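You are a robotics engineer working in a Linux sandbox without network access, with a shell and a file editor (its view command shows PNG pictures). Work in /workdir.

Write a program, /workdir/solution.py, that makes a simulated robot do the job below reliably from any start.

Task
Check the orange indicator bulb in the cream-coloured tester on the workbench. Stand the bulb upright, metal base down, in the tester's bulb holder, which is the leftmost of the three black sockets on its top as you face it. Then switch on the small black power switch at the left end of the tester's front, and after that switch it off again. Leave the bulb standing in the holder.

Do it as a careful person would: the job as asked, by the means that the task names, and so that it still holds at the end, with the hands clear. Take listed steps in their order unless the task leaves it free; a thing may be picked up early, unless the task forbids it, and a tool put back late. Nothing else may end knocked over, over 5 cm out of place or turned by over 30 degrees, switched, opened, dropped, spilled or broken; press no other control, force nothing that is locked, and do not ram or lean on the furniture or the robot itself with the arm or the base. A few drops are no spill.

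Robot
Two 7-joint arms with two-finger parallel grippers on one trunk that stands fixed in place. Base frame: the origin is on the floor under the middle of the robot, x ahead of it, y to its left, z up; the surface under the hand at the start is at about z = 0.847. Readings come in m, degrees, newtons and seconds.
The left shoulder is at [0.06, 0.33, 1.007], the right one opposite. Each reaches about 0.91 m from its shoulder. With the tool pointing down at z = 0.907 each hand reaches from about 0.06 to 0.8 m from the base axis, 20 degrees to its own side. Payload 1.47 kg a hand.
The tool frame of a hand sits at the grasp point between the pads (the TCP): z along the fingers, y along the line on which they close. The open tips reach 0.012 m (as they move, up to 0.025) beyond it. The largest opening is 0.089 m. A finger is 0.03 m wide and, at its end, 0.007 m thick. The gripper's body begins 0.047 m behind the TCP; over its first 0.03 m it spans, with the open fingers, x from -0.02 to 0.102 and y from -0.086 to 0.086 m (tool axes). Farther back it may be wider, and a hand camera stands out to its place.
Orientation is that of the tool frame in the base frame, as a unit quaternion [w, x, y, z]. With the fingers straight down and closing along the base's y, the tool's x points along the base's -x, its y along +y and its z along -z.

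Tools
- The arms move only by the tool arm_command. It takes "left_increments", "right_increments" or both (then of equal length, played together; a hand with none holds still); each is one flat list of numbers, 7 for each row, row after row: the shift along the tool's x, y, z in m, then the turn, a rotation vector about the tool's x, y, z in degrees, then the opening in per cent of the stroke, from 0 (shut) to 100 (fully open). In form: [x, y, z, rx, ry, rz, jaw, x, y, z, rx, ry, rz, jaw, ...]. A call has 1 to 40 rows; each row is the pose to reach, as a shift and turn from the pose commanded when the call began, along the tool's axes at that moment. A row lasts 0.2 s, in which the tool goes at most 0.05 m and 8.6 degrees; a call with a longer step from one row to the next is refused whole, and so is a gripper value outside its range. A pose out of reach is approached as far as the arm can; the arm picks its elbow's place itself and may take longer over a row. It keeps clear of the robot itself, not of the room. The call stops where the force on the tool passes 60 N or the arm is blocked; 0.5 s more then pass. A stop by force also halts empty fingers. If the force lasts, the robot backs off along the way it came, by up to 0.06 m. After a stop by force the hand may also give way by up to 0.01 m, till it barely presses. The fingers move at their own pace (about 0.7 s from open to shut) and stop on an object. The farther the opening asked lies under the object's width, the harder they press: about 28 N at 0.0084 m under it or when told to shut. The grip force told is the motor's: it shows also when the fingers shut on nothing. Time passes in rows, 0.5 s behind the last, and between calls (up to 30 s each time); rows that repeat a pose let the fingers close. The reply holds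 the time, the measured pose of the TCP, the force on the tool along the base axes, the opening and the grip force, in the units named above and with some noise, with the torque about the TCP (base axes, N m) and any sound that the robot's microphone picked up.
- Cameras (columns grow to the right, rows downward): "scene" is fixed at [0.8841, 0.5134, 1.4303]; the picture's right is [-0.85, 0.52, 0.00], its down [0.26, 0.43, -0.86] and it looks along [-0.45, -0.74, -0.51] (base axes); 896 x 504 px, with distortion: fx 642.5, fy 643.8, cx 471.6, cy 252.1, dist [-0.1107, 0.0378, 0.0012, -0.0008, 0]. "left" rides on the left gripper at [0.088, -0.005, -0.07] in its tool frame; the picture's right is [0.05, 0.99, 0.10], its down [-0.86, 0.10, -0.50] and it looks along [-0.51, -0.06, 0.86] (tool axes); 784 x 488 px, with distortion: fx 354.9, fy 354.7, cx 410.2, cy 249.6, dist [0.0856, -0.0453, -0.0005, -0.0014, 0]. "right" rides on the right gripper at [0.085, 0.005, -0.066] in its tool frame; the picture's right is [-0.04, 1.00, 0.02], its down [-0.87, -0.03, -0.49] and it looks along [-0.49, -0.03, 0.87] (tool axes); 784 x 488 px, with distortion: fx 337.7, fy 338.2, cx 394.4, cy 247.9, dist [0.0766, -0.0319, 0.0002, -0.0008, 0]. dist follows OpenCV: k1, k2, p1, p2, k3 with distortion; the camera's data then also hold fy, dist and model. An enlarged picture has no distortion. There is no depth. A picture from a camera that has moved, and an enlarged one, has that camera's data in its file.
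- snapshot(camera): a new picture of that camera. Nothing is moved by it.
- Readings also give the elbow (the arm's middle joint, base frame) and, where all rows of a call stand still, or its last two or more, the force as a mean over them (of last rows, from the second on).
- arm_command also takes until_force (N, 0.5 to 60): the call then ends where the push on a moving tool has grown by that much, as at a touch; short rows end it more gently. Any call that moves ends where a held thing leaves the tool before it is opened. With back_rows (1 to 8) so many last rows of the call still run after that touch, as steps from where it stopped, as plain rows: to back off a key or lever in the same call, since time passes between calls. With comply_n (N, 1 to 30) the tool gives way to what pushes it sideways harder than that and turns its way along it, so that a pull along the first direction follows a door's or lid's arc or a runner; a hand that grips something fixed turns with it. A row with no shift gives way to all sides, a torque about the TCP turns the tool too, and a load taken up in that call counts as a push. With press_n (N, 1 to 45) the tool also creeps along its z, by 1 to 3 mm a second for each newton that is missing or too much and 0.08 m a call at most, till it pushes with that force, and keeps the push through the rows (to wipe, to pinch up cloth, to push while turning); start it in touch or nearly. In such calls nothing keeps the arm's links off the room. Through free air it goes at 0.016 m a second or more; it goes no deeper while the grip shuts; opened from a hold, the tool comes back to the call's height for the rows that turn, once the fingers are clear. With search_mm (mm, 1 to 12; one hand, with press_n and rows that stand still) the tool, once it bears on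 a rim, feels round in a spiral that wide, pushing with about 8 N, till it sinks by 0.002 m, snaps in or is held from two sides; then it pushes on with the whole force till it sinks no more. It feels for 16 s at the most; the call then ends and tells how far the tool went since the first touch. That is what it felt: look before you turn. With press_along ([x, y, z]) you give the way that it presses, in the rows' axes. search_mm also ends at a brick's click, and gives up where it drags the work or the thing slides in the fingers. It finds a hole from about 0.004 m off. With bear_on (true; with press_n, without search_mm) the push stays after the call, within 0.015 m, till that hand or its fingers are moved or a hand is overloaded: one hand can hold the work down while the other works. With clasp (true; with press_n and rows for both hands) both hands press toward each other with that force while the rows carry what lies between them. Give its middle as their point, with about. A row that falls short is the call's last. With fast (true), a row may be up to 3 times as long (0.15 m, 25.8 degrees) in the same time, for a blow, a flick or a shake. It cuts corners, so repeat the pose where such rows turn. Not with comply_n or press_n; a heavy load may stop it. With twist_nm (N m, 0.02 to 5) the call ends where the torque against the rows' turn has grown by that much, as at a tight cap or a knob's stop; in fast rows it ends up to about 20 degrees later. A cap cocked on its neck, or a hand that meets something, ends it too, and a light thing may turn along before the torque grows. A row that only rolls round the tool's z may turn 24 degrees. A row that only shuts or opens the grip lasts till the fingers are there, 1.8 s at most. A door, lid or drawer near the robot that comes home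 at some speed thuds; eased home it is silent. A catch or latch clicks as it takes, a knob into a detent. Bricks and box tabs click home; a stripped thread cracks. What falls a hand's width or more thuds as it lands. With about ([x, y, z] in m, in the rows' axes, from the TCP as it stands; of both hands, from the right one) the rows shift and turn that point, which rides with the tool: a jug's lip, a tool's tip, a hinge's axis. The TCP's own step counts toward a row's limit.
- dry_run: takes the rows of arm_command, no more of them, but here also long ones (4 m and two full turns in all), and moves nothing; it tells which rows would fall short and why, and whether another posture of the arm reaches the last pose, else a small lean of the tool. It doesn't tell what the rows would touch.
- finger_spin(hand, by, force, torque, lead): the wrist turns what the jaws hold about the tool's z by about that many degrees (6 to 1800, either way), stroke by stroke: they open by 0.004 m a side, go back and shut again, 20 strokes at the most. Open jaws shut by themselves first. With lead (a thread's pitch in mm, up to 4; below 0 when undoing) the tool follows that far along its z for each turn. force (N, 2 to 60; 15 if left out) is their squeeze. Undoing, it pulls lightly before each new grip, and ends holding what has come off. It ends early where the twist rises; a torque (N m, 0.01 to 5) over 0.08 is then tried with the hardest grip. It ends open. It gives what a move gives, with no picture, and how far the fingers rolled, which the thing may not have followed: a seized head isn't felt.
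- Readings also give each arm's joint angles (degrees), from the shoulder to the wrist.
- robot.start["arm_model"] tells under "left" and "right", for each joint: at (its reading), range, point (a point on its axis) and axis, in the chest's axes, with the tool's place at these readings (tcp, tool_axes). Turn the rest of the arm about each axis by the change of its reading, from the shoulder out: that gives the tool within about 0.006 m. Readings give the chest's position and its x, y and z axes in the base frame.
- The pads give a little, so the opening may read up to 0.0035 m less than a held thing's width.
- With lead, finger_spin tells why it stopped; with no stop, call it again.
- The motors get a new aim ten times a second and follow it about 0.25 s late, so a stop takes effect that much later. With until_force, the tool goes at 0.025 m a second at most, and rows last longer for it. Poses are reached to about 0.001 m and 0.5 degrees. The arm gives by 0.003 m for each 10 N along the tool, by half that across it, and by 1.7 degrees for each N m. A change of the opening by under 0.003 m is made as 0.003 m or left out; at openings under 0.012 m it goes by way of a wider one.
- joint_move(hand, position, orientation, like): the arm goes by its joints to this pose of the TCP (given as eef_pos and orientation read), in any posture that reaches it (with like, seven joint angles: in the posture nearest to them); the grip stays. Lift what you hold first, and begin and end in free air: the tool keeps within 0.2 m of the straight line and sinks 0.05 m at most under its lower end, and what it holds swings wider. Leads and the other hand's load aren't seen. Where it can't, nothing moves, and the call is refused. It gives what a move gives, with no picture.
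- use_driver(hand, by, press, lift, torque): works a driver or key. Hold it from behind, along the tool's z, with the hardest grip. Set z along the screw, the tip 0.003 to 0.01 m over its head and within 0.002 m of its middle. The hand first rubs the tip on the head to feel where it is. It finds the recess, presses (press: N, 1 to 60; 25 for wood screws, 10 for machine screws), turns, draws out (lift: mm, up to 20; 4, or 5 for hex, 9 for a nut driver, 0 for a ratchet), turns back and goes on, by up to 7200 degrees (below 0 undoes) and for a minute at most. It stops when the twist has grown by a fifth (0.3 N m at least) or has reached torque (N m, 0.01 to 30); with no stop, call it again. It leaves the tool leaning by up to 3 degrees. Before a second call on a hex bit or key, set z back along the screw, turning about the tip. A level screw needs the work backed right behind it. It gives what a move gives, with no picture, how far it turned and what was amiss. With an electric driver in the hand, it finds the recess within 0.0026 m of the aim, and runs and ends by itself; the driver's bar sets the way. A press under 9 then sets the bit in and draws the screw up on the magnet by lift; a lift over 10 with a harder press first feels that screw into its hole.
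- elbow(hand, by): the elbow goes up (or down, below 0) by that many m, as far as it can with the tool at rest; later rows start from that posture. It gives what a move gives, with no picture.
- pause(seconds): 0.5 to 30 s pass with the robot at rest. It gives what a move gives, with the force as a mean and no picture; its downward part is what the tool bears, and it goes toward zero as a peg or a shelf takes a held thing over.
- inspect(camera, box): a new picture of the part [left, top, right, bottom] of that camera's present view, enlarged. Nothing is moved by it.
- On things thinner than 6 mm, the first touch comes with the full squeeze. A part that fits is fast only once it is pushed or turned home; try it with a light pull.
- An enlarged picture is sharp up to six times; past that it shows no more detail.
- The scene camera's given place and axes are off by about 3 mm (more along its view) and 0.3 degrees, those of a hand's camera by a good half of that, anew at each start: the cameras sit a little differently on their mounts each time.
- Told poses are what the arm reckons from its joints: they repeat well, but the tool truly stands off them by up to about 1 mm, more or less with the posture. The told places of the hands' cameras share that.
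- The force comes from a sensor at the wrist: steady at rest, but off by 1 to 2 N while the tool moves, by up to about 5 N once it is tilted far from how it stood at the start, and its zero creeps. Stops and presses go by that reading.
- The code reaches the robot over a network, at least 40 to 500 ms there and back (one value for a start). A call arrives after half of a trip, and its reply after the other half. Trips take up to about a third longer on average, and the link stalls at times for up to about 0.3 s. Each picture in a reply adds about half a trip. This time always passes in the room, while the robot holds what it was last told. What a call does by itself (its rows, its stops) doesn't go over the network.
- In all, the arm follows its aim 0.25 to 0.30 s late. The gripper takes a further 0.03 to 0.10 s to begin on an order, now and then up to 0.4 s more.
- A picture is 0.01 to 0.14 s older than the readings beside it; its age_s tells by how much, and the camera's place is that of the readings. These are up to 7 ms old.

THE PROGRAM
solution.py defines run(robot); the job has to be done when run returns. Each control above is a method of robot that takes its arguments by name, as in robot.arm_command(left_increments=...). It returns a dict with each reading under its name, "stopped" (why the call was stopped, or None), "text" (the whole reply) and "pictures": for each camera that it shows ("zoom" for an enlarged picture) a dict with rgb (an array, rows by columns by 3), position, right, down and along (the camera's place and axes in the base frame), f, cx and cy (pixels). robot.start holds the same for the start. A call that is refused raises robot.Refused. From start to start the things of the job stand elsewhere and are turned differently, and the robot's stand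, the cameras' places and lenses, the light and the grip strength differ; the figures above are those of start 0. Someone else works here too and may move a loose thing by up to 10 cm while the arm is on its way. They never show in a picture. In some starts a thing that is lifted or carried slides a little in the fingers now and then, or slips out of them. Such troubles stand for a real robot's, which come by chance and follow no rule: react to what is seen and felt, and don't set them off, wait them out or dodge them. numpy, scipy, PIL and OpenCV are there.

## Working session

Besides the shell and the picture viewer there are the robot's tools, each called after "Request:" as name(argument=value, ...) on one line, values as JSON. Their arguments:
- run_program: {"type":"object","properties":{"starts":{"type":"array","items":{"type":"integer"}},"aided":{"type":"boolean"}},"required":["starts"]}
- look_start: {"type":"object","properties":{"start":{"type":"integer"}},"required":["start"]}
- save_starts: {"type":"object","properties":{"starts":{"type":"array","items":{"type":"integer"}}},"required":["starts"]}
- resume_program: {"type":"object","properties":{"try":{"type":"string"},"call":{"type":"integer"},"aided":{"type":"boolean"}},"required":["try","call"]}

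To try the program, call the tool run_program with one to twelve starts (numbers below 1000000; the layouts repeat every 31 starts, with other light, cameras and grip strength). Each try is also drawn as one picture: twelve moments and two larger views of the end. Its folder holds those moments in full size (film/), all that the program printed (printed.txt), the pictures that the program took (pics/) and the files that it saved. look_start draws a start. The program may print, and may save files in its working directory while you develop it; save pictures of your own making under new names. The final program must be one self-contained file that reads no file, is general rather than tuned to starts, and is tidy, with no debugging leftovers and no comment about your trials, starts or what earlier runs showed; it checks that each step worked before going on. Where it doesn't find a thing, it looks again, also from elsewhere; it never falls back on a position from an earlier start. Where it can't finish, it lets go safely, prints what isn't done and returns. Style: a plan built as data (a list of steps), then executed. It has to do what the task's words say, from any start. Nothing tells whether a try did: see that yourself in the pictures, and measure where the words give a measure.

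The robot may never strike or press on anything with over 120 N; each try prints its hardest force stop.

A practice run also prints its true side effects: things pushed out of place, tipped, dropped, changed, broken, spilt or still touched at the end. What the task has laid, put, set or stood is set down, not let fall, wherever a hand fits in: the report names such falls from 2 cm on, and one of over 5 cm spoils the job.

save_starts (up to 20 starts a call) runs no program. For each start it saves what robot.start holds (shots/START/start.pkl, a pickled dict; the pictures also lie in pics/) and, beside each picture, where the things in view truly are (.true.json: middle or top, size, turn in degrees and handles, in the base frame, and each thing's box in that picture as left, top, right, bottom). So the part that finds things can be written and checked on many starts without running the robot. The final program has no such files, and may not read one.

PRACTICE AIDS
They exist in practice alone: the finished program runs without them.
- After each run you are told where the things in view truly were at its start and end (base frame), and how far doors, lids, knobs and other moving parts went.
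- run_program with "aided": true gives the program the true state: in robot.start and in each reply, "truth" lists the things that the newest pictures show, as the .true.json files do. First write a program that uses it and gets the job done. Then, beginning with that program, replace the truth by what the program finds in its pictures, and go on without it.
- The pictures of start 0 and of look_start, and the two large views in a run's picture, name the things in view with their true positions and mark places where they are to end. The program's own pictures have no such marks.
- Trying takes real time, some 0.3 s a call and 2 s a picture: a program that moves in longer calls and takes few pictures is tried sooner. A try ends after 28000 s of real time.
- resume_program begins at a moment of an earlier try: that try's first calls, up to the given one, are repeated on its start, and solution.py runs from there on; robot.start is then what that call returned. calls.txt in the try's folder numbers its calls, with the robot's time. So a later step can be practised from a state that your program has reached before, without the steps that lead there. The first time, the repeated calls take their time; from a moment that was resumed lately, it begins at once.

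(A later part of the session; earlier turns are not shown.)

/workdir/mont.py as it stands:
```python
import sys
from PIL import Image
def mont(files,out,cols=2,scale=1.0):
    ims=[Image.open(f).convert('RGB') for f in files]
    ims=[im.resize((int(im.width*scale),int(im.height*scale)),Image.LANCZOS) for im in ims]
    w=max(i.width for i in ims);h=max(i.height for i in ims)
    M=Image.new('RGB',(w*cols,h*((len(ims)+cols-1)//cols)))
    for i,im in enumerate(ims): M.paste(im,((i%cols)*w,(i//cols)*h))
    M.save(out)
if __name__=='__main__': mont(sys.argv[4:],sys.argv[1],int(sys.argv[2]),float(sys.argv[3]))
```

Request:
run_program(starts=[31,32,33,34,35,36,37,38,39,40,41,42], aided=true)

```text
start 31: the program ran to its end; ended at 108 s after 73 calls; force stops 0; side effects: none; picture: runs/016_start31/film.png
truly, at the start (base frame, m): indicator bulb middle [0.608, -0.12, 0.871], turned 127.0 degrees; bulb holder top [0.775, -0.058, 0.935], turned -95.0 degrees; tester power switch middle [0.693, -0.035, 0.894], turned to 0.0 degrees (shut 0.0, open 50.0); tail light bulb middle [0.631, 0.052, 0.871], turned -54.0 degrees; relay middle [0.547, -0.17, 0.86], turned -37.0 degrees; tail light bulb middle [0.64, -0.014, 0.871], turned -141.0 degrees; fuse middle [0.597, -0.06, 0.85], turned 29.0 degrees; chamber pressure dial middle [0.707, 0.109, 0.895], turned to 0.0 degrees (shut 0.0, open 180.0); relay middle [0.599, -0.292, 0.86], turned -51.0 degrees; new spark plug middle [0.654, 0.295, 0.856], turned -3.0 degrees; spark test button middle [0.722, 0.233, 0.897], slid to -0.0 (shut 0.0, open 0.006); continuity test button middle [0.679, -0.24, 0.882], slid to -0.0 (shut 0.0, open 0.006); scorched fuse middle [0.692, -0.06, 0.85], turned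 42.0 degrees; injector tester bleed valve middle [0.621, -0.4, 0.879], turned to 90.0 degrees (shut 0.0, open 90.0)
truly, at the end (base frame, m): indicator bulb middle [0.776, -0.059, 0.959], turned 137.0 degrees; bulb holder top [0.775, -0.058, 0.935], turned -95.0 degrees; tester power switch middle [0.693, -0.035, 0.894], turned to 0.0 degrees (shut 0.0, open 50.0); tail light bulb middle [0.631, 0.052, 0.871], turned -54.0 degrees; tail light bulb middle [0.64, -0.014, 0.871], turned -141.0 degrees; chamber pressure dial middle [0.707, 0.109, 0.895], turned to 0.0 degrees (shut 0.0, open 180.0); fuse middle [0.597, -0.06, 0.85], turned 29.0 degrees; scorched fuse middle [0.692, -0.06, 0.85], turned 42.0 degrees; spark test button middle [0.722, 0.233, 0.897], slid to -0.0 (shut 0.0, open 0.006); relay middle [0.547, -0.17, 0.86], turned -37.0 degrees; new spark plug middle [0.654, 0.295, 0.856], turned -3.0 degrees; continuity test button middle [0.679, -0.24, 0.882], slid to -0.0 (shut 0.0, open 0.006); new spark plug middle [0.658, 0.345, 0.856], turned -10.0 degrees; relay middle [0.599, -0.292, 0.86], turned -51.0 degrees
truly, parts that move: tester power switch turns from 0 (shut) to 50 (open) degrees: 0 at the start, 0 to 50 on the way, 0 at the end; chamber pressure dial turns from 0 (shut) to 180 (open) degrees: 0 at the start, 0 to 0 on the way, 0 at the end; spark test button slides from 0 (shut) to 6 (open) mm: -0 at the start, -0 to -0 on the way, -0 at the end; continuity test button slides from 0 (shut) to 6 (open) mm: -0 at the start, -0 to -0 on the way, -0 at the end; injector tester bleed valve turns from 0 (shut) to 90 (open) degrees: 90 at the start, 90 to 90 on the way, 90 at the end; main bench second drawer slides from 0 (shut) to 340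 (open) mm: 0 at the start, 0 to 0 on the way, 0 at the end; injector tester lever turns from 0 (shut) to 35 (open) degrees: -0 at the start, -0 to -0 on the way, -0 at the end
Done: the bulb stands in the holder; the tester was switched on and off.

start 32: the program ran to its end; ended at 112 s after 73 calls; force stops 0; side effects: none; picture: runs/016_start32/film.png
truly, at the start (base frame, m): indicator bulb middle [0.507, -0.121, 0.866], turned -93.0 degrees; bulb holder top [0.745, 0.084, 0.93], turned -94.0 degrees; tester power switch middle [0.663, 0.105, 0.889], turned to 0.0 degrees (shut 0.0, open 50.0); relay middle [0.557, -0.094, 0.857], turned -45.0 degrees; relay middle [0.614, -0.135, 0.857], turned -141.0 degrees; scorched fuse middle [0.58, 0.04, 0.845], turned 52.0 degrees; continuity test button middle [0.653, -0.099, 0.877], slid to -0.0 (shut 0.0, open 0.006); injector tester bleed valve middle [0.599, -0.261, 0.874], turned to 90.0 degrees (shut 0.0, open 90.0); diesel injector middle [0.573, -0.272, 0.854], turned -4.0 degrees; tail light bulb middle [0.611, 0.129, 0.866], turned -58.0 degrees; tail light bulb middle [0.611, 0.179, 0.866], turned -75.0 degrees; fuse middle [0.65, 0.062, 0.845], turned 127.0 degrees; main bench second drawer middle [0.434, -0.004, 0.71], slid to 0.0 (shut 0.0, open 0.34)
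truly, at the end (base frame, m): indicator bulb middle [0.746, 0.084, 0.954], turned -112.0 degrees; bulb holder top [0.745, 0.084, 0.93], turned -94.0 degrees; tester power switch middle [0.663, 0.105, 0.889], turned to 0.0 degrees (shut 0.0, open 50.0); tail light bulb middle [0.611, 0.129, 0.866], turned -58.0 degrees; tail light bulb middle [0.611, 0.179, 0.866], turned -75.0 degrees; chamber pressure dial middle [0.674, 0.25, 0.89], turned to 0.0 degrees (shut 0.0, open 180.0); scorched fuse middle [0.58, 0.04, 0.845], turned 52.0 degrees; fuse middle [0.65, 0.062, 0.845], turned 127.0 degrees; relay middle [0.557, -0.094, 0.857], turned -45.0 degrees; continuity test button middle [0.653, -0.099, 0.877], slid to -0.0 (shut 0.0, open 0.006); relay middle [0.614, -0.135, 0.857], turned -141.0 degrees
truly, parts that move: tester power switch turns from 0 (shut) to 50 (open) degrees: 0 at the start, 0 to 50 on the way, 0 at the end; continuity test button slides from 0 (shut) to 6 (open) mm: -0 at the start, -0 to -0 on the way, -0 at the end; injector tester bleed valve turns from 0 (shut) to 90 (open) degrees: 90 at the start, 90 to 90 on the way, 90 at the end; main bench second drawer slides from 0 (shut) to 340 (open) mm: 0 at the start, 0 to 0 on the way, 0 at the end; chamber pressure dial turns from 0 (shut) to 180 (open) degrees: 0 at the start, 0 to 0 on the way, 0 at the end; spark test button slides from 0 (shut) to 6 (open) mm: -0 at the start, -0 to -0 on the way, -0 at the end; injector tester lever turns from 0 (shut) to 35 (open) degrees: -0 at the start, -0 to -0 on the way, -0 at the end
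Done: the bulb stands in the holder; the tester was switched on and off.

start 33: the program ran to its end; ended at 129 s after 91 calls; force stops 0; side effects: none; picture: runs/016_start33/film.png
truly, at the start (base frame, m): indicator bulb middle [0.684, 0.027, 0.872], turned -100.0 degrees; bulb holder top [0.789, 0.125, 0.936], turned -88.0 degrees; tester power switch middle [0.705, 0.137, 0.894], turned to 0.0 degrees (shut 0.0, open 50.0); tail light bulb middle [0.638, 0.211, 0.872], turned -36.0 degrees; relay middle [0.622, -0.12, 0.863], turned -110.0 degrees; tail light bulb middle [0.639, 0.166, 0.872], turned -79.0 degrees; relay middle [0.619, -0.02, 0.863], turned -117.0 degrees; scorched fuse middle [0.602, 0.047, 0.851], turned 132.0 degrees; injector tester bleed valve middle [0.679, -0.233, 0.88], turned to 90.0 degrees (shut 0.0, open 90.0); diesel injector middle [0.654, -0.247, 0.86], turned 2.0 degrees
truly, at the end (base frame, m): indicator bulb middle [0.79, 0.125, 0.96], turned -105.0 degrees; bulb holder top [0.789, 0.125, 0.936], turned -88.0 degrees; tester power switch middle [0.705, 0.137, 0.894], turned to 0.0 degrees (shut 0.0, open 50.0); tail light bulb middle [0.639, 0.166, 0.872], turned -79.0 degrees; tail light bulb middle [0.638, 0.211, 0.872], turned -36.0 degrees; chamber pressure dial middle [0.701, 0.282, 0.896], turned to 0.0 degrees (shut 0.0, open 180.0); scorched fuse middle [0.602, 0.047, 0.851], turned 132.0 degrees; fuse middle [0.711, 0.089, 0.851], turned 64.0 degrees; relay middle [0.619, -0.02, 0.863], turned -117.0 degrees; spark test button middle [0.701, 0.407, 0.898], slid to -0.0 (shut 0.0, open 0.006); continuity test button middle [0.716, -0.067, 0.883], slid to -0.0 (shut 0.0, open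 0.006); new spark plug middle [0.626, 0.46, 0.857], turned 4.0 degrees; relay middle [0.622, -0.12, 0.863], turned -110.0 degrees; new spark plug middle [0.624, 0.51, 0.857], turned -3.0 degrees
truly, parts that move: tester power switch turns from 0 (shut) to 50 (open) degrees: 0 at the start, 0 to 50 on the way, 0 at the end; injector tester bleed valve turns from 0 (shut) to 90 (open) degrees: 90 at the start, 90 to 90 on the way, 90 at the end; chamber pressure dial turns from 0 (shut) to 180 (open) degrees: 0 at the start, 0 to 0 on the way, 0 at the end; continuity test button slides from 0 (shut) to 6 (open) mm: -0 at the start, -0 to -0 on the way, -0 at the end; main bench second drawer slides from 0 (shut) to 340 (open) mm: 0 at the start, 0 to 0 on the way, 0 at the end; spark test button slides from 0 (shut) to 6 (open) mm: -0 at the start, -0 to -0 on the way, -0 at the end; injector tester lever turns from 0 (shut) to 35 (open) degrees: -0 at the start, -0 to -0 on the way, -0 at the end
Could not switch the tester off: the lever is not up
Done: the bulb stands in the holder; the tester was switched on and off.

start 34: the program ran to its end; ended at 160 s after 107 calls; force stops 0; side effects: none; picture: runs/016_start34/film.png
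truly, at the start (base frame, m): indicator bulb middle [0.472, -0.206, 0.871], turned 109.0 degrees; bulb holder top [0.741, -0.104, 0.935], turned -87.0 degrees; tester power switch middle [0.657, -0.092, 0.894], turned to 0.0 degrees (shut 0.0, open 50.0); relay middle [0.552, -0.303, 0.86], turned -133.0 degrees; fuse middle [0.563, -0.133, 0.85], turned 106.0 degrees; tail light bulb middle [0.609, -0.07, 0.871], turned -74.0 degrees; relay middle [0.624, -0.256, 0.86], turned -98.0 degrees; tail light bulb middle [0.606, -0.021, 0.871], turned -38.0 degrees; chamber pressure dial middle [0.651, 0.053, 0.895], turned to 0.0 degrees (shut 0.0, open 180.0); spark test button middle [0.65, 0.178, 0.897], slid to -0.0 (shut 0.0, open 0.006); new spark plug middle [0.573, 0.229, 0.856], turned 5.0 degrees; scorched fuse middle [0.655, -0.189, 0.85], turned 145.0 degrees; continuity test button middle [0.671, -0.297, 0.882], slid to -0.0 (shut 0.0, open 0.006); main bench second drawer middle [0.442, -0.227, 0.715], slid to 0.0 (shut 0.0, open 0.34); new spark plug middle [0.571, 0.279, 0.856], turned -2.0 degrees
truly, at the end (base frame, m): indicator bulb middle [0.742, -0.103, 0.959], turned 133.0 degrees; bulb holder top [0.741, -0.104, 0.935], turned -87.0 degrees; tester power switch middle [0.657, -0.092, 0.893], turned to 0.0 degrees (shut 0.0, open 50.0); chamber pressure dial middle [0.651, 0.053, 0.895], turned to 0.0 degrees (shut 0.0, open 180.0); tail light bulb middle [0.606, -0.021, 0.871], turned -38.0 degrees; tail light bulb middle [0.609, -0.07, 0.871], turned -74.0 degrees; spark test button middle [0.65, 0.178, 0.897], slid to -0.0 (shut 0.0, open 0.006); fuse middle [0.563, -0.133, 0.85], turned 106.0 degrees; scorched fuse middle [0.655, -0.189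, 0.85], turned 145.0 degrees; new spark plug middle [0.573, 0.229, 0.856], turned 5.0 degrees; relay middle [0.624, -0.256, 0.86], turned -98.0 degrees; continuity test button middle [0.671, -0.297, 0.882], slid to -0.0 (shut 0.0, open 0.006); relay middle [0.552, -0.303, 0.86], turned -133.0 degrees
truly, parts that move: tester power switch turns from 0 (shut) to 50 (open) degrees: 0 at the start, 0 to 50 on the way, 0 at the end; chamber pressure dial turns from 0 (shut) to 180 (open) degrees: 0 at the start, 0 to 0 on the way, 0 at the end; spark test button slides from 0 (shut) to 6 (open) mm: -0 at the start, -0 to -0 on the way, -0 at the end; continuity test button slides from 0 (shut) to 6 (open) mm: -0 at the start, -0 to -0 on the way, -0 at the end; main bench second drawer slides from 0 (shut) to 340 (open) mm: 0 at the start, 0 to 0 on the way, 0 at the end; injector tester bleed valve turns from 0 (shut) to 90 (open) degrees: 90 at the start, 90 to 90 on the way, 90 at the end; injector tester lever turns from 0 (shut) to 35 (open) degrees: -0 at the start, -0 to -0 on the way, -0 at the end
Could not pick up the bulb: the bulb is no longer where it was
Could not switch the tester off: the lever is not up
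Done: the bulb stands in the holder; the tester was switched on and off.

start 35: the program ran to its end; ended at 146 s after 92 calls; force stops 0; side effects: none; picture: runs/016_start35/film.png
truly, at the start (base frame, m): indicator bulb middle [0.343, -0.376, 0.879], turned -129.0 degrees; bulb holder top [0.694, -0.086, 0.943], turned -92.0 degrees; tester power switch middle [0.61, -0.068, 0.901], turned to 0.0 degrees (shut 0.0, open 50.0); tail light bulb middle [0.557, 0.009, 0.879], turned -92.0 degrees; tail light bulb middle [0.567, -0.037, 0.879], turned -69.0 degrees; scorched fuse middle [0.514, -0.172, 0.858], turned 130.0 degrees; fuse middle [0.517, -0.123, 0.858], turned 43.0 degrees; chamber pressure dial middle [0.617, 0.077, 0.903], turned to 0.0 degrees (shut 0.0, open 180.0); relay middle [0.534, -0.337, 0.868], turned -59.0 degrees; relay middle [0.587, -0.208, 0.868], turned -42.0 degrees; continuity test button middle [0.607, -0.273, 0.89], slid to -0.0 (shut 0.0, open 0.006); spark test button middle [0.626, 0.202, 0.905], slid to -0.0 (shut 0.0, open 0.006); new spark plug middle [0.554, 0.26, 0.864], turned 0.0 degrees; injector tester bleed valve middle [0.558, -0.436, 0.887], turned to 90.0 degrees (shut 0.0, open 90.0); diesel injector middle [0.533, -0.447, 0.867], turned -2.0 degrees
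truly, at the end (base frame, m): indicator bulb middle [0.695, -0.086, 0.967], turned -100.0 degrees; bulb holder top [0.694, -0.086, 0.943], turned -92.0 degrees; tester power switch middle [0.61, -0.068, 0.901], turned to 0.0 degrees (shut 0.0, open 50.0); chamber pressure dial middle [0.617, 0.077, 0.903], turned to 0.0 degrees (shut 0.0, open 180.0); tail light bulb middle [0.557, 0.009, 0.879], turned -92.0 degrees; tail light bulb middle [0.567, -0.037, 0.879], turned -69.0 degrees; fuse middle [0.517, -0.123, 0.858], turned 43.0 degrees; scorched fuse middle [0.514, -0.172, 0.858], turned 130.0 degrees; relay middle [0.587, -0.208, 0.868], turned -42.0 degrees; continuity test button middle [0.607, -0.273, 0.89], slid to -0.0 (shut 0.0, open 0.006)
truly, parts that move: tester power switch turns from 0 (shut) to 50 (open) degrees: 0 at the start, 0 to 50 on the way, 0 at the end; chamber pressure dial turns from 0 (shut) to 180 (open) degrees: 0 at the start, 0 to 0 on the way, 0 at the end; continuity test button slides from 0 (shut) to 6 (open) mm: -0 at the start, -0 to -0 on the way, -0 at the end; spark test button slides from 0 (shut) to 6 (open) mm: -0 at the start, -0 to -0 on the way, -0 at the end; injector tester bleed valve turns from 0 (shut) to 90 (open) degrees: 90 at the start, 90 to 90 on the way, 90 at the end; main bench second drawer slides from 0 (shut) to 340 (open) mm: 0 at the start, 0 to 0 on the way, 0 at the end; injector tester lever turns from 0 (shut) to 35 (open) degrees: -0 at the start, -0 to -0 on the way, -0 at the end
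Could not pick up the bulb: the bulb is no longer where it was
Done: the bulb stands in the holder; the tester was switched on and off.

start 36: the program ran to its end; ended at 138 s after 88 calls; force stops 0; side effects: none; picture: runs/016_start36/film.png
truly, at the start (base frame, m): indicator bulb middle [0.338, -0.332, 0.871], turned -97.0 degrees; bulb holder top [0.712, -0.174, 0.936], turned -97.0 degrees; tester power switch middle [0.63, -0.149, 0.894], turned to 0.0 degrees (shut 0.0, open 50.0); relay middle [0.569, -0.292, 0.862], turned -132.0 degrees; relay middle [0.579, -0.353, 0.862], turned 66.0 degrees; continuity test button middle [0.611, -0.354, 0.883], slid to -0.0 (shut 0.0, open 0.006); injector tester bleed valve middle [0.549, -0.512, 0.879], turned to 90.0 degrees (shut 0.0, open 90.0); tail light bulb middle [0.572, -0.123, 0.871], turned -63.0 degrees; diesel injector middle [0.523, -0.522, 0.86], turned -7.0 degrees; scorched fuse middle [0.618, -0.246, 0.85], turned 32.0 degrees; fuse middle [0.622, -0.194, 0.85], turned 142.0 degrees; tail light bulb middle [0.584, -0.068, 0.871], turned -97.0 degrees; main bench second drawer middle [0.397, -0.247, 0.715], slid to 0.0 (shut 0.0, open 0.34); chamber pressure dial middle [0.649, -0.006, 0.896], turned to 0.0 degrees (shut 0.0, open 180.0)
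truly, at the end (base frame, m): indicator bulb middle [0.712, -0.175, 0.959], turned -59.0 degrees; bulb holder top [0.712, -0.174, 0.936], turned -97.0 degrees; tester power switch middle [0.63, -0.149, 0.894], turned to 0.0 degrees (shut 0.0, open 50.0); chamber pressure dial middle [0.649, -0.006, 0.896], turned to 0.0 degrees (shut 0.0, open 180.0); tail light bulb middle [0.584, -0.068, 0.871], turned -97.0 degrees; tail light bulb middle [0.572, -0.123, 0.871], turned -63.0 degrees; fuse middle [0.622, -0.194, 0.85], turned 142.0 degrees; scorched fuse middle [0.618, -0.246, 0.85], turned 32.0 degrees; relay middle [0.569, -0.292, 0.862], turned -132.0 degrees; new spark plug middle [0.6, 0.181, 0.857], turned -5.0 degrees; continuity test button middle [0.611, -0.354, 0.883], slid to -0.0 (shut 0.0, open 0.006); new spark plug middle [0.606, 0.231, 0.857], turned -12.0 degrees; relay middle [0.579, -0.353, 0.862], turned 66.0 degrees; injector tester lever middle [0.623, -0.679, 1.07], turned to -0.0 degrees (shut 0.0, open 35.0)
truly, parts that move: tester power switch turns from 0 (shut) to 50 (open) degrees: 0 at the start, 0 to 50 on the way, 0 at the end; continuity test button slides from 0 (shut) to 6 (open) mm: -0 at the start, -0 to -0 on the way, -0 at the end; injector tester bleed valve turns from 0 (shut) to 90 (open) degrees: 90 at the start, 90 to 90 on the way, 90 at the end; main bench second drawer slides from 0 (shut) to 340 (open) mm: 0 at the start, 0 to 0 on the way, 0 at the end; chamber pressure dial turns from 0 (shut) to 180 (open) degrees: 0 at the start, 0 to 0 on the way, 0 at the end; injector tester lever turns from 0 (shut) to 35 (open) degrees: -0 at the start, -0 to -0 on the way, -0 at the end; spark test button slides from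 0 (shut) to 6 (open) mm: -0 at the start, -0 to -0 on the way, -0 at the end
Could not switch the tester off: the lever is not up
Done: the bulb stands in the holder; the tester was switched on and off.

start 37: the program ran to its end; ended at 100 s after 74 calls; force stops 0; side effects: none; picture: runs/016_start37/film.png
truly, at the start (base frame, m): indicator bulb middle [0.288, -0.115, 0.874], turned -176.0 degrees; bulb holder top [0.714, 0.074, 0.938], turned -91.0 degrees; tester power switch middle [0.63, 0.09, 0.897], turned to 0.0 degrees (shut 0.0, open 50.0); relay middle [0.516, -0.058, 0.864], turned -52.0 degrees; continuity test button middle [0.632, -0.115, 0.885], slid to -0.0 (shut 0.0, open 0.006); injector tester bleed valve middle [0.587, -0.279, 0.882], turned to 90.0 degrees (shut 0.0, open 90.0); tail light bulb middle [0.576, 0.166, 0.874], turned -91.0 degrees; relay middle [0.619, -0.087, 0.864], turned -102.0 degrees; diesel injector middle [0.562, -0.292, 0.862], turned -1.0 degrees; tail light bulb middle [0.58, 0.118, 0.874], turned -86.0 degrees; scorched fuse middle [0.607, -0.029, 0.853], turned 98.0 degrees; chamber pressure dial middle [0.634, 0.235, 0.898], turned to 0.0 degrees (shut 0.0, open 180.0); fuse middle [0.574, 0.068, 0.853], turned 59.0 degrees; spark test button middle [0.64, 0.36, 0.9], slid to -0.0 (shut 0.0, open 0.006); new spark plug middle [0.566, 0.416, 0.859], turned 1.0 degrees; injector tester lever middle [0.678, -0.438, 1.072], turned to -0.0 degrees (shut 0.0, open 35.0)
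truly, at the end (base frame, m): indicator bulb middle [0.714, 0.073, 0.962], turned -134.0 degrees; bulb holder top [0.714, 0.074, 0.938], turned -91.0 degrees; tester power switch middle [0.63, 0.09, 0.897], turned to 0.0 degrees (shut 0.0, open 50.0); tail light bulb middle [0.576, 0.166, 0.874], turned -91.0 degrees; tail light bulb middle [0.58, 0.118, 0.874], turned -86.0 degrees; chamber pressure dial middle [0.634, 0.235, 0.898], turned to 0.0 degrees (shut 0.0, open 180.0); fuse middle [0.574, 0.068, 0.853], turned 59.0 degrees; relay middle [0.516, -0.058, 0.864], turned -52.0 degrees; scorched fuse middle [0.607, -0.029, 0.853], turned 98.0 degrees; relay middle [0.619, -0.087, 0.864], turned -102.0 degrees; continuity test button middle [0.632, -0.115, 0.885], slid to -0.0 (shut 0.0, open 0.006)
truly, parts that move: tester power switch turns from 0 (shut) to 50 (open) degrees: 0 at the start, 0 to 50 on the way, 0 at the end; continuity test button slides from 0 (shut) to 6 (open) mm: -0 at the start, -0 to -0 on the way, -0 at the end; injector tester bleed valve turns from 0 (shut) to 90 (open) degrees: 90 at the start, 90 to 90 on the way, 90 at the end; chamber pressure dial turns from 0 (shut) to 180 (open) degrees: 0 at the start, 0 to 0 on the way, 0 at the end; spark test button slides from 0 (shut) to 6 (open) mm: -0 at the start, -0 to -0 on the way, -0 at the end; injector tester lever turns from 0 (shut) to 35 (open) degrees: -0 at the start, -0 to -0 on the way, -0 at the end; main bench second drawer slides from 0 (shut) to 340 (open) mm: 0 at the start, 0 to 0 on the way, 0 at the end
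Done: the bulb stands in the holder; the tester was switched on and off.

start 38: the program ran to its end; ended at 153 s after 87 calls; force stops 0; side effects: none; picture: runs/016_start38/film.png
truly, at the start (base frame, m): indicator bulb middle [0.408, -0.184, 0.864], turned 84.0 degrees; bulb holder top [0.789, 0.138, 0.928], turned -86.0 degrees; tester power switch middle [0.704, 0.147, 0.887], turned to 0.0 degrees (shut 0.0, open 50.0); relay middle [0.585, -0.062, 0.855], turned -74.0 degrees; tail light bulb middle [0.643, 0.218, 0.864], turned -86.0 degrees; tail light bulb middle [0.657, 0.165, 0.864], turned -114.0 degrees; fuse middle [0.632, 0.121, 0.843], turned 97.0 degrees; scorched fuse middle [0.624, 0.05, 0.843], turned 132.0 degrees
truly, at the end (base frame, m): indicator bulb middle [0.79, 0.137, 0.952], turned 126.0 degrees; bulb holder top [0.789, 0.138, 0.928], turned -86.0 degrees; tester power switch middle [0.704, 0.147, 0.887], turned to 0.0 degrees (shut 0.0, open 50.0); tail light bulb middle [0.643, 0.218, 0.864], turned -86.0 degrees; tail light bulb middle [0.657, 0.165, 0.864], turned -114.0 degrees; chamber pressure dial middle [0.696, 0.292, 0.889], turned to 0.0 degrees (shut 0.0, open 180.0); fuse middle [0.632, 0.121, 0.843], turned 97.0 degrees; scorched fuse middle [0.624, 0.05, 0.843], turned 132.0 degrees; spark test button middle [0.691, 0.417, 0.891], slid to -0.0 (shut 0.0, open 0.006); relay middle [0.703, -0.023, 0.855], turned -138.0 degrees; relay middle [0.585, -0.062, 0.855], turned -74.0 degrees; continuity test button middle [0.723, -0.057, 0.876], slid to -0.0 (shut 0.0, open 0.006); new spark plug middle [0.613, 0.466, 0.85], turned 6.0 degrees; new spark plug middle [0.61, 0.517, 0.85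], turned -1.0 degrees
truly, parts that move: tester power switch turns from 0 (shut) to 50 (open) degrees: 0 at the start, 0 to 50 on the way, 0 at the end; continuity test button slides from 0 (shut) to 6 (open) mm: -0 at the start, -0 to -0 on the way, -0 at the end; chamber pressure dial turns from 0 (shut) to 180 (open) degrees: 0 at the start, 0 to 0 on the way, 0 at the end; main bench second drawer slides from 0 (shut) to 340 (open) mm: 0 at the start, 0 to 0 on the way, 0 at the end; injector tester bleed valve turns from 0 (shut) to 90 (open) degrees: 90 at the start, 90 to 90 on the way, 90 at the end; spark test button slides from 0 (shut) to 6 (open) mm: -0 at the start, -0 to -0 on the way, -0 at the end; injector tester lever turns from 0 (shut) to 35 (open) degrees: -0 at the start, -0 to -0 on the way, -0 at the end
Could not switch the tester off: the lever is not up
Done: the bulb stands in the holder; the tester was switched on and off.

start 39: the program ran to its end; ended at 385 s after 222 calls; force stops 0; side effects: none; picture: runs/016_start39/film.png
truly, at the start (base frame, m): indicator bulb middle [0.615, -0.021, 0.865], turned 23.0 degrees; bulb holder top [0.762, 0.05, 0.929], turned -83.0 degrees; tester power switch middle [0.677, 0.055, 0.887], turned to 0.0 degrees (shut 0.0, open 50.0); relay middle [0.577, -0.077, 0.854], turned -124.0 degrees; relay middle [0.618, -0.217, 0.854], turned -100.0 degrees; scorched fuse middle [0.636, -0.057, 0.844], turned 58.0 degrees; tail light bulb middle [0.623, 0.079, 0.865], turned -40.0 degrees; fuse middle [0.643, 0.036, 0.844], turned 103.0 degrees; continuity test button middle [0.706, -0.148, 0.876], slid to -0.0 (shut 0.0, open 0.006); tail light bulb middle [0.623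, 0.126, 0.865], turned -23.0 degrees; main bench second drawer middle [0.473, -0.096, 0.708], slid to 0.0 (shut 0.0, open 0.34)
truly, at the end (base frame, m): indicator bulb middle [0.762, 0.05, 0.953], turned 46.0 degrees; bulb holder top [0.762, 0.05, 0.929], turned -83.0 degrees; tester power switch middle [0.676, 0.055, 0.874], turned to 49.3 degrees (shut 0.0, open 50.0); relay middle [0.577, -0.077, 0.854], turned -124.0 degrees; scorched fuse middle [0.636, -0.057, 0.844], turned 58.0 degrees; continuity test button middle [0.706, -0.148, 0.876], slid to -0.0 (shut 0.0, open 0.006); fuse middle [0.643, 0.036, 0.844], turned 103.0 degrees; tail light bulb middle [0.623, 0.079, 0.865], turned -40.0 degrees; relay middle [0.618, -0.217, 0.854], turned -100.0 degrees; tail light bulb middle [0.623, 0.126, 0.865], turned -23.0 degrees; injector tester bleed valve middle [0.684, -0.317, 0.873], turned to 90.0 degrees (shut 0.0, open 90.0); chamber pressure dial middle [0.66, 0.199, 0.889], turned to 0.0 degrees (shut 0.0, open 180.0); diesel injector middle [0.661, -0.333, 0.853], turned 7.0 degrees; injector tester lever middle [0.795, -0.462, 1.063], turned to -0.0 degrees (shut 0.0, open 35.0); diesel injector middle [0.676, -0.462, 0.853], turned 7.0 degrees
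truly, parts that move: tester power switch turns from 0 (shut) to 50 (open) degrees: 0 at the start, 0 to 50 on the way, 49.3 at the end; continuity test button slides from 0 (shut) to 6 (open) mm: -0 at the start, -0 to -0 on the way, -0 at the end; main bench second drawer slides from 0 (shut) to 340 (open) mm: 0 at the start, 0 to 0 on the way, 0 at the end; chamber pressure dial turns from 0 (shut) to 180 (open) degrees: 0 at the start, 0 to 0 on the way, 0 at the end; spark test button slides from 0 (shut) to 6 (open) mm: -0 at the start, -0 to -0 on the way, -0 at the end; injector tester bleed valve turns from 0 (shut) to 90 (open) degrees: 90 at the start, 90 to 90 on the way, 90 at the end; injector tester lever turns from 0 (shut) to 35 (open) degrees: -0 at the start, -0 to -0 on the way, -0 at the end
Could not switch the tester off: the lever is not up
Could not switch the tester off: the lever is not up
Could not switch the tester off: the lever is not up
Could not switch the tester off: the lever is not up
Could not switch the tester off: the lever is not up
Could not switch the tester off: the lever is not up
Could not switch the tester off: the lever is not up
Could not switch the tester off: the lever is not up
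Could not switch the tester off: the lever is not up
Could not switch the tester off: the lever is not up
Could not switch the tester off: the lever is not up
Could not switch the tester off: the lever is not up
Not done: switch the tester off, see that the bulb still stands, take the hand away

start 40: the program ran to its end; ended at 141 s after 93 calls; force stops 0; side effects: none; picture: runs/016_start40/film.png
truly, at the start (base frame, m): indicator bulb middle [0.272, -0.261, 0.869], turned -159.0 degrees; bulb holder top [0.736, -0.054, 0.933], turned -92.0 degrees; tester power switch middle [0.652, -0.036, 0.892], turned to 0.0 degrees (shut 0.0, open 50.0); tail light bulb middle [0.599, 0.042, 0.869], turned -92.0 degrees; relay middle [0.564, -0.209, 0.86], turned 30.0 degrees; tail light bulb middle [0.598, -0.003, 0.869], turned -85.0 degrees; relay middle [0.563, -0.283, 0.86], turned -59.0 degrees; chamber pressure dial middle [0.659, 0.109, 0.893], turned to 0.0 degrees (shut 0.0, open 180.0); fuse middle [0.609, -0.126, 0.848], turned 80.0 degrees; continuity test button middle [0.649, -0.241, 0.88], slid to -0.0 (shut 0.0, open 0.006); spark test button middle [0.668, 0.234, 0.895], slid to -0.0 (shut 0.0, open 0.006); new spark plug middle [0.596, 0.292, 0.854], turned 0.0 degrees
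truly, at the end (base frame, m): indicator bulb middle [0.736, -0.054, 0.957], turned -87.0 degrees; bulb holder top [0.736, -0.054, 0.933], turned -92.0 degrees; tester power switch middle [0.652, -0.036, 0.892], turned to 0.1 degrees (shut 0.0, open 50.0); tail light bulb middle [0.599, 0.042, 0.869], turned -92.0 degrees; chamber pressure dial middle [0.659, 0.109, 0.893], turned to 0.0 degrees (shut 0.0, open 180.0); tail light bulb middle [0.598, -0.003, 0.869], turned -85.0 degrees; spark test button middle [0.668, 0.234, 0.895], slid to -0.0 (shut 0.0, open 0.006); fuse middle [0.609, -0.126, 0.848], turned 80.0 degrees; scorched fuse middle [0.653, -0.12, 0.848], turned 135.0 degrees; relay middle [0.564, -0.209, 0.86], turned 30.0 degrees; new spark plug middle [0.596, 0.292, 0.854], turned 0.0 degrees; continuity test button middle [0.649, -0.241, 0.88], slid to -0.0 (shut 0.0, open 0.006); new spark plug middle [0.598, 0.342, 0.854], turned -7.0 degrees; relay middle [0.563, -0.283, 0.86], turned -59.0 degrees
truly, parts that move: tester power switch turns from 0 (shut) to 50 (open) degrees: 0 at the start, 0 to 50 on the way, 0.1 at the end; chamber pressure dial turns from 0 (shut) to 180 (open) degrees: 0 at the start, 0 to 0 on the way, 0 at the end; continuity test button slides from 0 (shut) to 6 (open) mm: -0 at the start, -0 to -0 on the way, -0 at the end; spark test button slides from 0 (shut) to 6 (open) mm: -0 at the start, -0 to -0 on the way, -0 at the end; main bench second drawer slides from 0 (shut) to 340 (open) mm: 0 at the start, 0 to 0 on the way, 0 at the end; injector tester bleed valve turns from 0 (shut) to 90 (open) degrees: 90 at the start, 90 to 90 on the way, 90 at the end; injector tester lever turns from 0 (shut) to 35 (open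) degrees: -0 at the start, -0 to -0 on the way, -0 at the end
Could not pick up the bulb: the bulb is no longer where it was
Done: the bulb stands in the holder; the tester was switched on and off.

start 41: the program ran to its end; ended at 130 s after 73 calls; force stops 0; side effects: none; picture: runs/016_start41/film.png
truly, at the start (base frame, m): indicator bulb middle [0.422, -0.151, 0.874], turned -64.0 degrees; bulb holder top [0.826, 0.096, 0.938], turned -93.0 degrees; tester power switch middle [0.743, 0.116, 0.897], turned to 0.0 degrees (shut 0.0, open 50.0); tail light bulb middle [0.691, 0.194, 0.874], turned -93.0 degrees; tail light bulb middle [0.686, 0.142, 0.874], turned -38.0 degrees; fuse middle [0.642, 0.077, 0.853], turned 31.0 degrees; chamber pressure dial middle [0.752, 0.261, 0.898], turned to 0.0 degrees (shut 0.0, open 180.0); relay middle [0.624, -0.131, 0.864], turned -123.0 degrees; new spark plug middle [0.692, 0.444, 0.859], turned -1.0 degrees
truly, at the end (base frame, m): indicator bulb middle [0.827, 0.097, 0.962], turned -32.0 degrees; bulb holder top [0.826, 0.096, 0.938], turned -93.0 degrees; tester power switch middle [0.743, 0.116, 0.897], turned to 0.0 degrees (shut 0.0, open 50.0); tail light bulb middle [0.686, 0.142, 0.874], turned -38.0 degrees; tail light bulb middle [0.691, 0.194, 0.874], turned -93.0 degrees; chamber pressure dial middle [0.752, 0.261, 0.898], turned to 0.0 degrees (shut 0.0, open 180.0); fuse middle [0.642, 0.077, 0.853], turned 31.0 degrees; scorched fuse middle [0.739, 0.066, 0.853], turned 106.0 degrees; relay middle [0.672, -0.014, 0.864], turned -110.0 degrees; continuity test button middle [0.737, -0.089, 0.885], slid to -0.0 (shut 0.0, open 0.006); relay middle [0.624,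 -0.131, 0.864], turned -123.0 degrees
truly, parts that move: tester power switch turns from 0 (shut) to 50 (open) degrees: 0 at the start, 0 to 50 on the way, 0 at the end; chamber pressure dial turns from 0 (shut) to 180 (open) degrees: 0 at the start, 0 to 0 on the way, 0 at the end; continuity test button slides from 0 (shut) to 6 (open) mm: -0 at the start, -0 to -0 on the way, -0 at the end; injector tester bleed valve turns from 0 (shut) to 90 (open) degrees: 90 at the start, 90 to 90 on the way, 90 at the end; main bench second drawer slides from 0 (shut) to 340 (open) mm: 0 at the start, 0 to 0 on the way, 0 at the end; spark test button slides from 0 (shut) to 6 (open) mm: -0 at the start, -0 to -0 on the way, -0 at the end; injector tester lever turns from 0 (shut) to 35 (open) degrees: -0 at the start, -0 to -0 on the way, -0 at the end
Done: the bulb stands in the holder; the tester was switched on and off.

start 42: the program ran to its end; ended at 161 s after 92 calls; force stops 0; side effects: none; picture: runs/016_start42/film.png
truly, at the start (base frame, m): indicator bulb middle [0.527, -0.22, 0.869], turned 170.0 degrees; bulb holder top [0.727, 0.005, 0.933], turned -89.0 degrees; tester power switch middle [0.643, 0.019, 0.892], turned to 0.0 degrees (shut 0.0, open 50.0); tail light bulb middle [0.574, 0.092, 0.869], turned -99.0 degrees; tail light bulb middle [0.585, 0.038, 0.869], turned -64.0 degrees; chamber pressure dial middle [0.643, 0.164, 0.893], turned to 0.0 degrees (shut 0.0, open 180.0); fuse middle [0.54, -0.023, 0.848], turned 41.0 degrees; new spark plug middle [0.57, 0.343, 0.854], turned 3.0 degrees; spark test button middle [0.645, 0.289, 0.895], slid to -0.0 (shut 0.0, open 0.006); relay middle [0.529, -0.1,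 0.858], turned -137.0 degrees; new spark plug middle [0.57, 0.393, 0.854], turned -4.0 degrees; relay middle [0.587, -0.256, 0.858], turned -34.0 degrees; scorched fuse middle [0.638, -0.045, 0.848], turned 93.0 degrees
truly, at the end (base frame, m): indicator bulb middle [0.728, 0.004, 0.957], turned -176.0 degrees; bulb holder top [0.727, 0.005, 0.933], turned -89.0 degrees; tester power switch middle [0.643, 0.019, 0.892], turned to 0.0 degrees (shut 0.0, open 50.0); tail light bulb middle [0.574, 0.092, 0.869], turned -99.0 degrees; chamber pressure dial middle [0.643, 0.164, 0.893], turned to 0.0 degrees (shut 0.0, open 180.0); tail light bulb middle [0.585, 0.038, 0.869], turned -64.0 degrees; fuse middle [0.54, -0.023, 0.848], turned 41.0 degrees; spark test button middle [0.645, 0.289, 0.895], slid to -0.0 (shut 0.0, open 0.006); scorched fuse middle [0.638, -0.045, 0.848], turned 93.0 degrees; relay middle [0.529, -0.1, 0.858], turned -137.0 degrees; new spark plug middle [0.57, 0.343, 0.854], turned 3.0 degrees; continuity test button middle [0.651, -0.186, 0.88], slid to -0.0 (shut 0.0, open 0.006); new spark plug middle [0.57, 0.393, 0.854], turned -4.0 degrees; relay middle [0.587, -0.256, 0.858], turned -34.0 degrees
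truly, parts that move: tester power switch turns from 0 (shut) to 50 (open) degrees: 0 at the start, 0 to 50 on the way, 0 at the end; chamber pressure dial turns from 0 (shut) to 180 (open) degrees: 0 at the start, 0 to 0 on the way, 0 at the end; spark test button slides from 0 (shut) to 6 (open) mm: -0 at the start, -0 to -0 on the way, -0 at the end; continuity test button slides from 0 (shut) to 6 (open) mm: -0 at the start, -0 to -0 on the way, -0 at the end; main bench second drawer slides from 0 (shut) to 340 (open) mm: 0 at the start, 0 to 0 on the way, 0 at the end; injector tester bleed valve turns from 0 (shut) to 90 (open) degrees: 90 at the start, 90 to 90 on the way, 90 at the end; injector tester lever turns from 0 (shut) to 35 (open) degrees: -0 at the start, -0 to -0 on the way, -0 at the end
Could not pick up the bulb: the bulb is no longer where it was
Done: the bulb stands in the holder; the tester was switched on and off.
```

```bash
cd /workdir && for d in $(ls -d runs/016_start* | sort -V); do echo "$d: $(sed -n '/^switch_on/,$p' $d/log.txt | grep -E 'throw|lift|fit_lever|\*' | sed -E 's/ +/ /g; s/\* arm_command [0-9.]+//; s/fit_lever [-0-9.]+ [0-9.]+/=>/; s/throw \[ ?[-0-9.]+ [-0-9.]+ ([-0-9.]+) ?\] [0-9.]+/\1/' | head -19 | tr -d '\n')"; done; sed -n '/^switch_off/,$p' runs/016_start39/log.txt | head -8
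```

```text
runs/016_start31:  0.2 0.2 0.  click 0. => 50.00  click lift [ -0.1 2.3 -12.6] 25.73 => 0.00
runs/016_start32:  3.3 1.7 1.1  click 0.4 => 50.00  click lift [ 5.5 -3.2 -15.2] 23.55 => 0.00
runs/016_start33:  7.8 7.9 2.2  click 0.1 => 50.00 lift [ 9. -1.8 -22.4] 13.12 => 23.20  click lift [ 14.1 -3.1 -27.7] 10.52 => 0.00
runs/016_start34:  6. 1.7 1. 0.1  click -0.1 => 50.00 lift [ 13.2 -13. -22. ] 11.29 => 27.60  click lift [ 15.9 -11.1 -23.8] 10.69 => 0.00
runs/016_start35:  5.4 1.3 1.6  click 0. => 50.00  click lift [ 6.7 -8. -8.5] 27.45 => 0.00
runs/016_start36:  6.8 9.1 1.7 0.3  click 0. => 50.00 lift [ 13. -11.1 -20.8] 9.79 => 32.70  click lift [ 11.5 -9.7 -21.4] 12.49 => 0.00
runs/016_start37:  4.6 1.4 1.4 0.1  click -0.2 => 50.00  click lift [ 7.3 -1. -11.9] 24.30 => 0.00
runs/016_start38:  9.9 11.3 0.5  click -0.1 => 50.00 lift [ 11.6 -2.2 -26.7] 12.81 => 24.60  click lift [ 13.2 -3.2 -32.3] 9.61 => 0.00
runs/016_start39:  9.5 11.9 1.  click -0.3 => 50.00  stopped in row 5 (left hand): the held thing left the tool; the commanded pose is now the measured one  lift [-0.2 2.2 -1.3] 10.63 => 49.20  stopped in row 4 (left hand): the held thing left the tool; the commanded pose is now the measured one  lift [-1. 2.4 -2. ] 10.43 => 49.20  stopped in row 7 (left hand): the held thing left the tool; the commanded pose is now the measured one  lift [ 0.2 -0.3 -0.5] 22.63 => 49.30  stopped in row 6 (left hand): the held thing left the tool; the commanded pose is now the measured one  lift [-0.1 -0.4 -0.5] 20.13 => 49.30  stopped in row 7 (left hand): the held thing left the tool; the commanded pose is now the measured one 
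runs/016_start40:  -0.2 -0.4 -0.6 -0.6  click -0.8 => 50.00  click lift [ 12.9 -5.9 -16.4] 18.78 => 0.10
runs/016_start41:  8.5 11.1 -0.2  click -0.2 => 50.00  click lift [ 3.5 -1.1 -11.3] 26.54 => 0.00
runs/016_start42:  9.4 1.6 2.3  click 0. => 50.00  click lift [ 4.4 1.3 -15.2] 26.07 => 0.00
switch_off 70.10
     swing 75.30 [0.659, 0.052, 1.04] [ 25  17   5  95 -31  45  54]
   * arm_command 89.50 stopped in row 5 (left hand): the held thing left the tool; the commanded pose is now the measured one 
   lift [-0.2  2.2 -1.3] 10.63
     swing 94.30 [0.611, -0.074, 1.04] [ 37  25   9  83 -38  55  68]
   fit_lever -22.55 97.00 49.20
Could not switch the tester off: the lever is not up
let_go 95.70
```

```bash
cd /workdir && ls runs/014_start0/film runs/014_start0/*.jpg; python mont.py pics/a.png 2 0.8 $(ls runs/014_start0/film/* | tail -2) $(ls runs/014_start0/*lever.jpg | sed -n '2,3p')
```

```text
runs/014_start0/f02_fit_camera.jpg
runs/014_start0/f03_fit_tester.jpg
runs/014_start0/f04_fit_tester.jpg
runs/014_start0/f05_fit_tester.jpg
runs/014_start0/f06_fit_lever.jpg
runs/014_start0/f07_fit_lever.jpg
runs/014_start0/f08_fit_lever.jpg
runs/014_start0/f09_fit_lever.jpg

runs/014_start0/film:
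00_0s.png
01_7s.png
02_19s.png
03_24s.png
04_30s.png
05_42s.png
06_49s.png
07_60s.png
08_65s.png
09_71s.png
10_82s.png
11_82s.png
```

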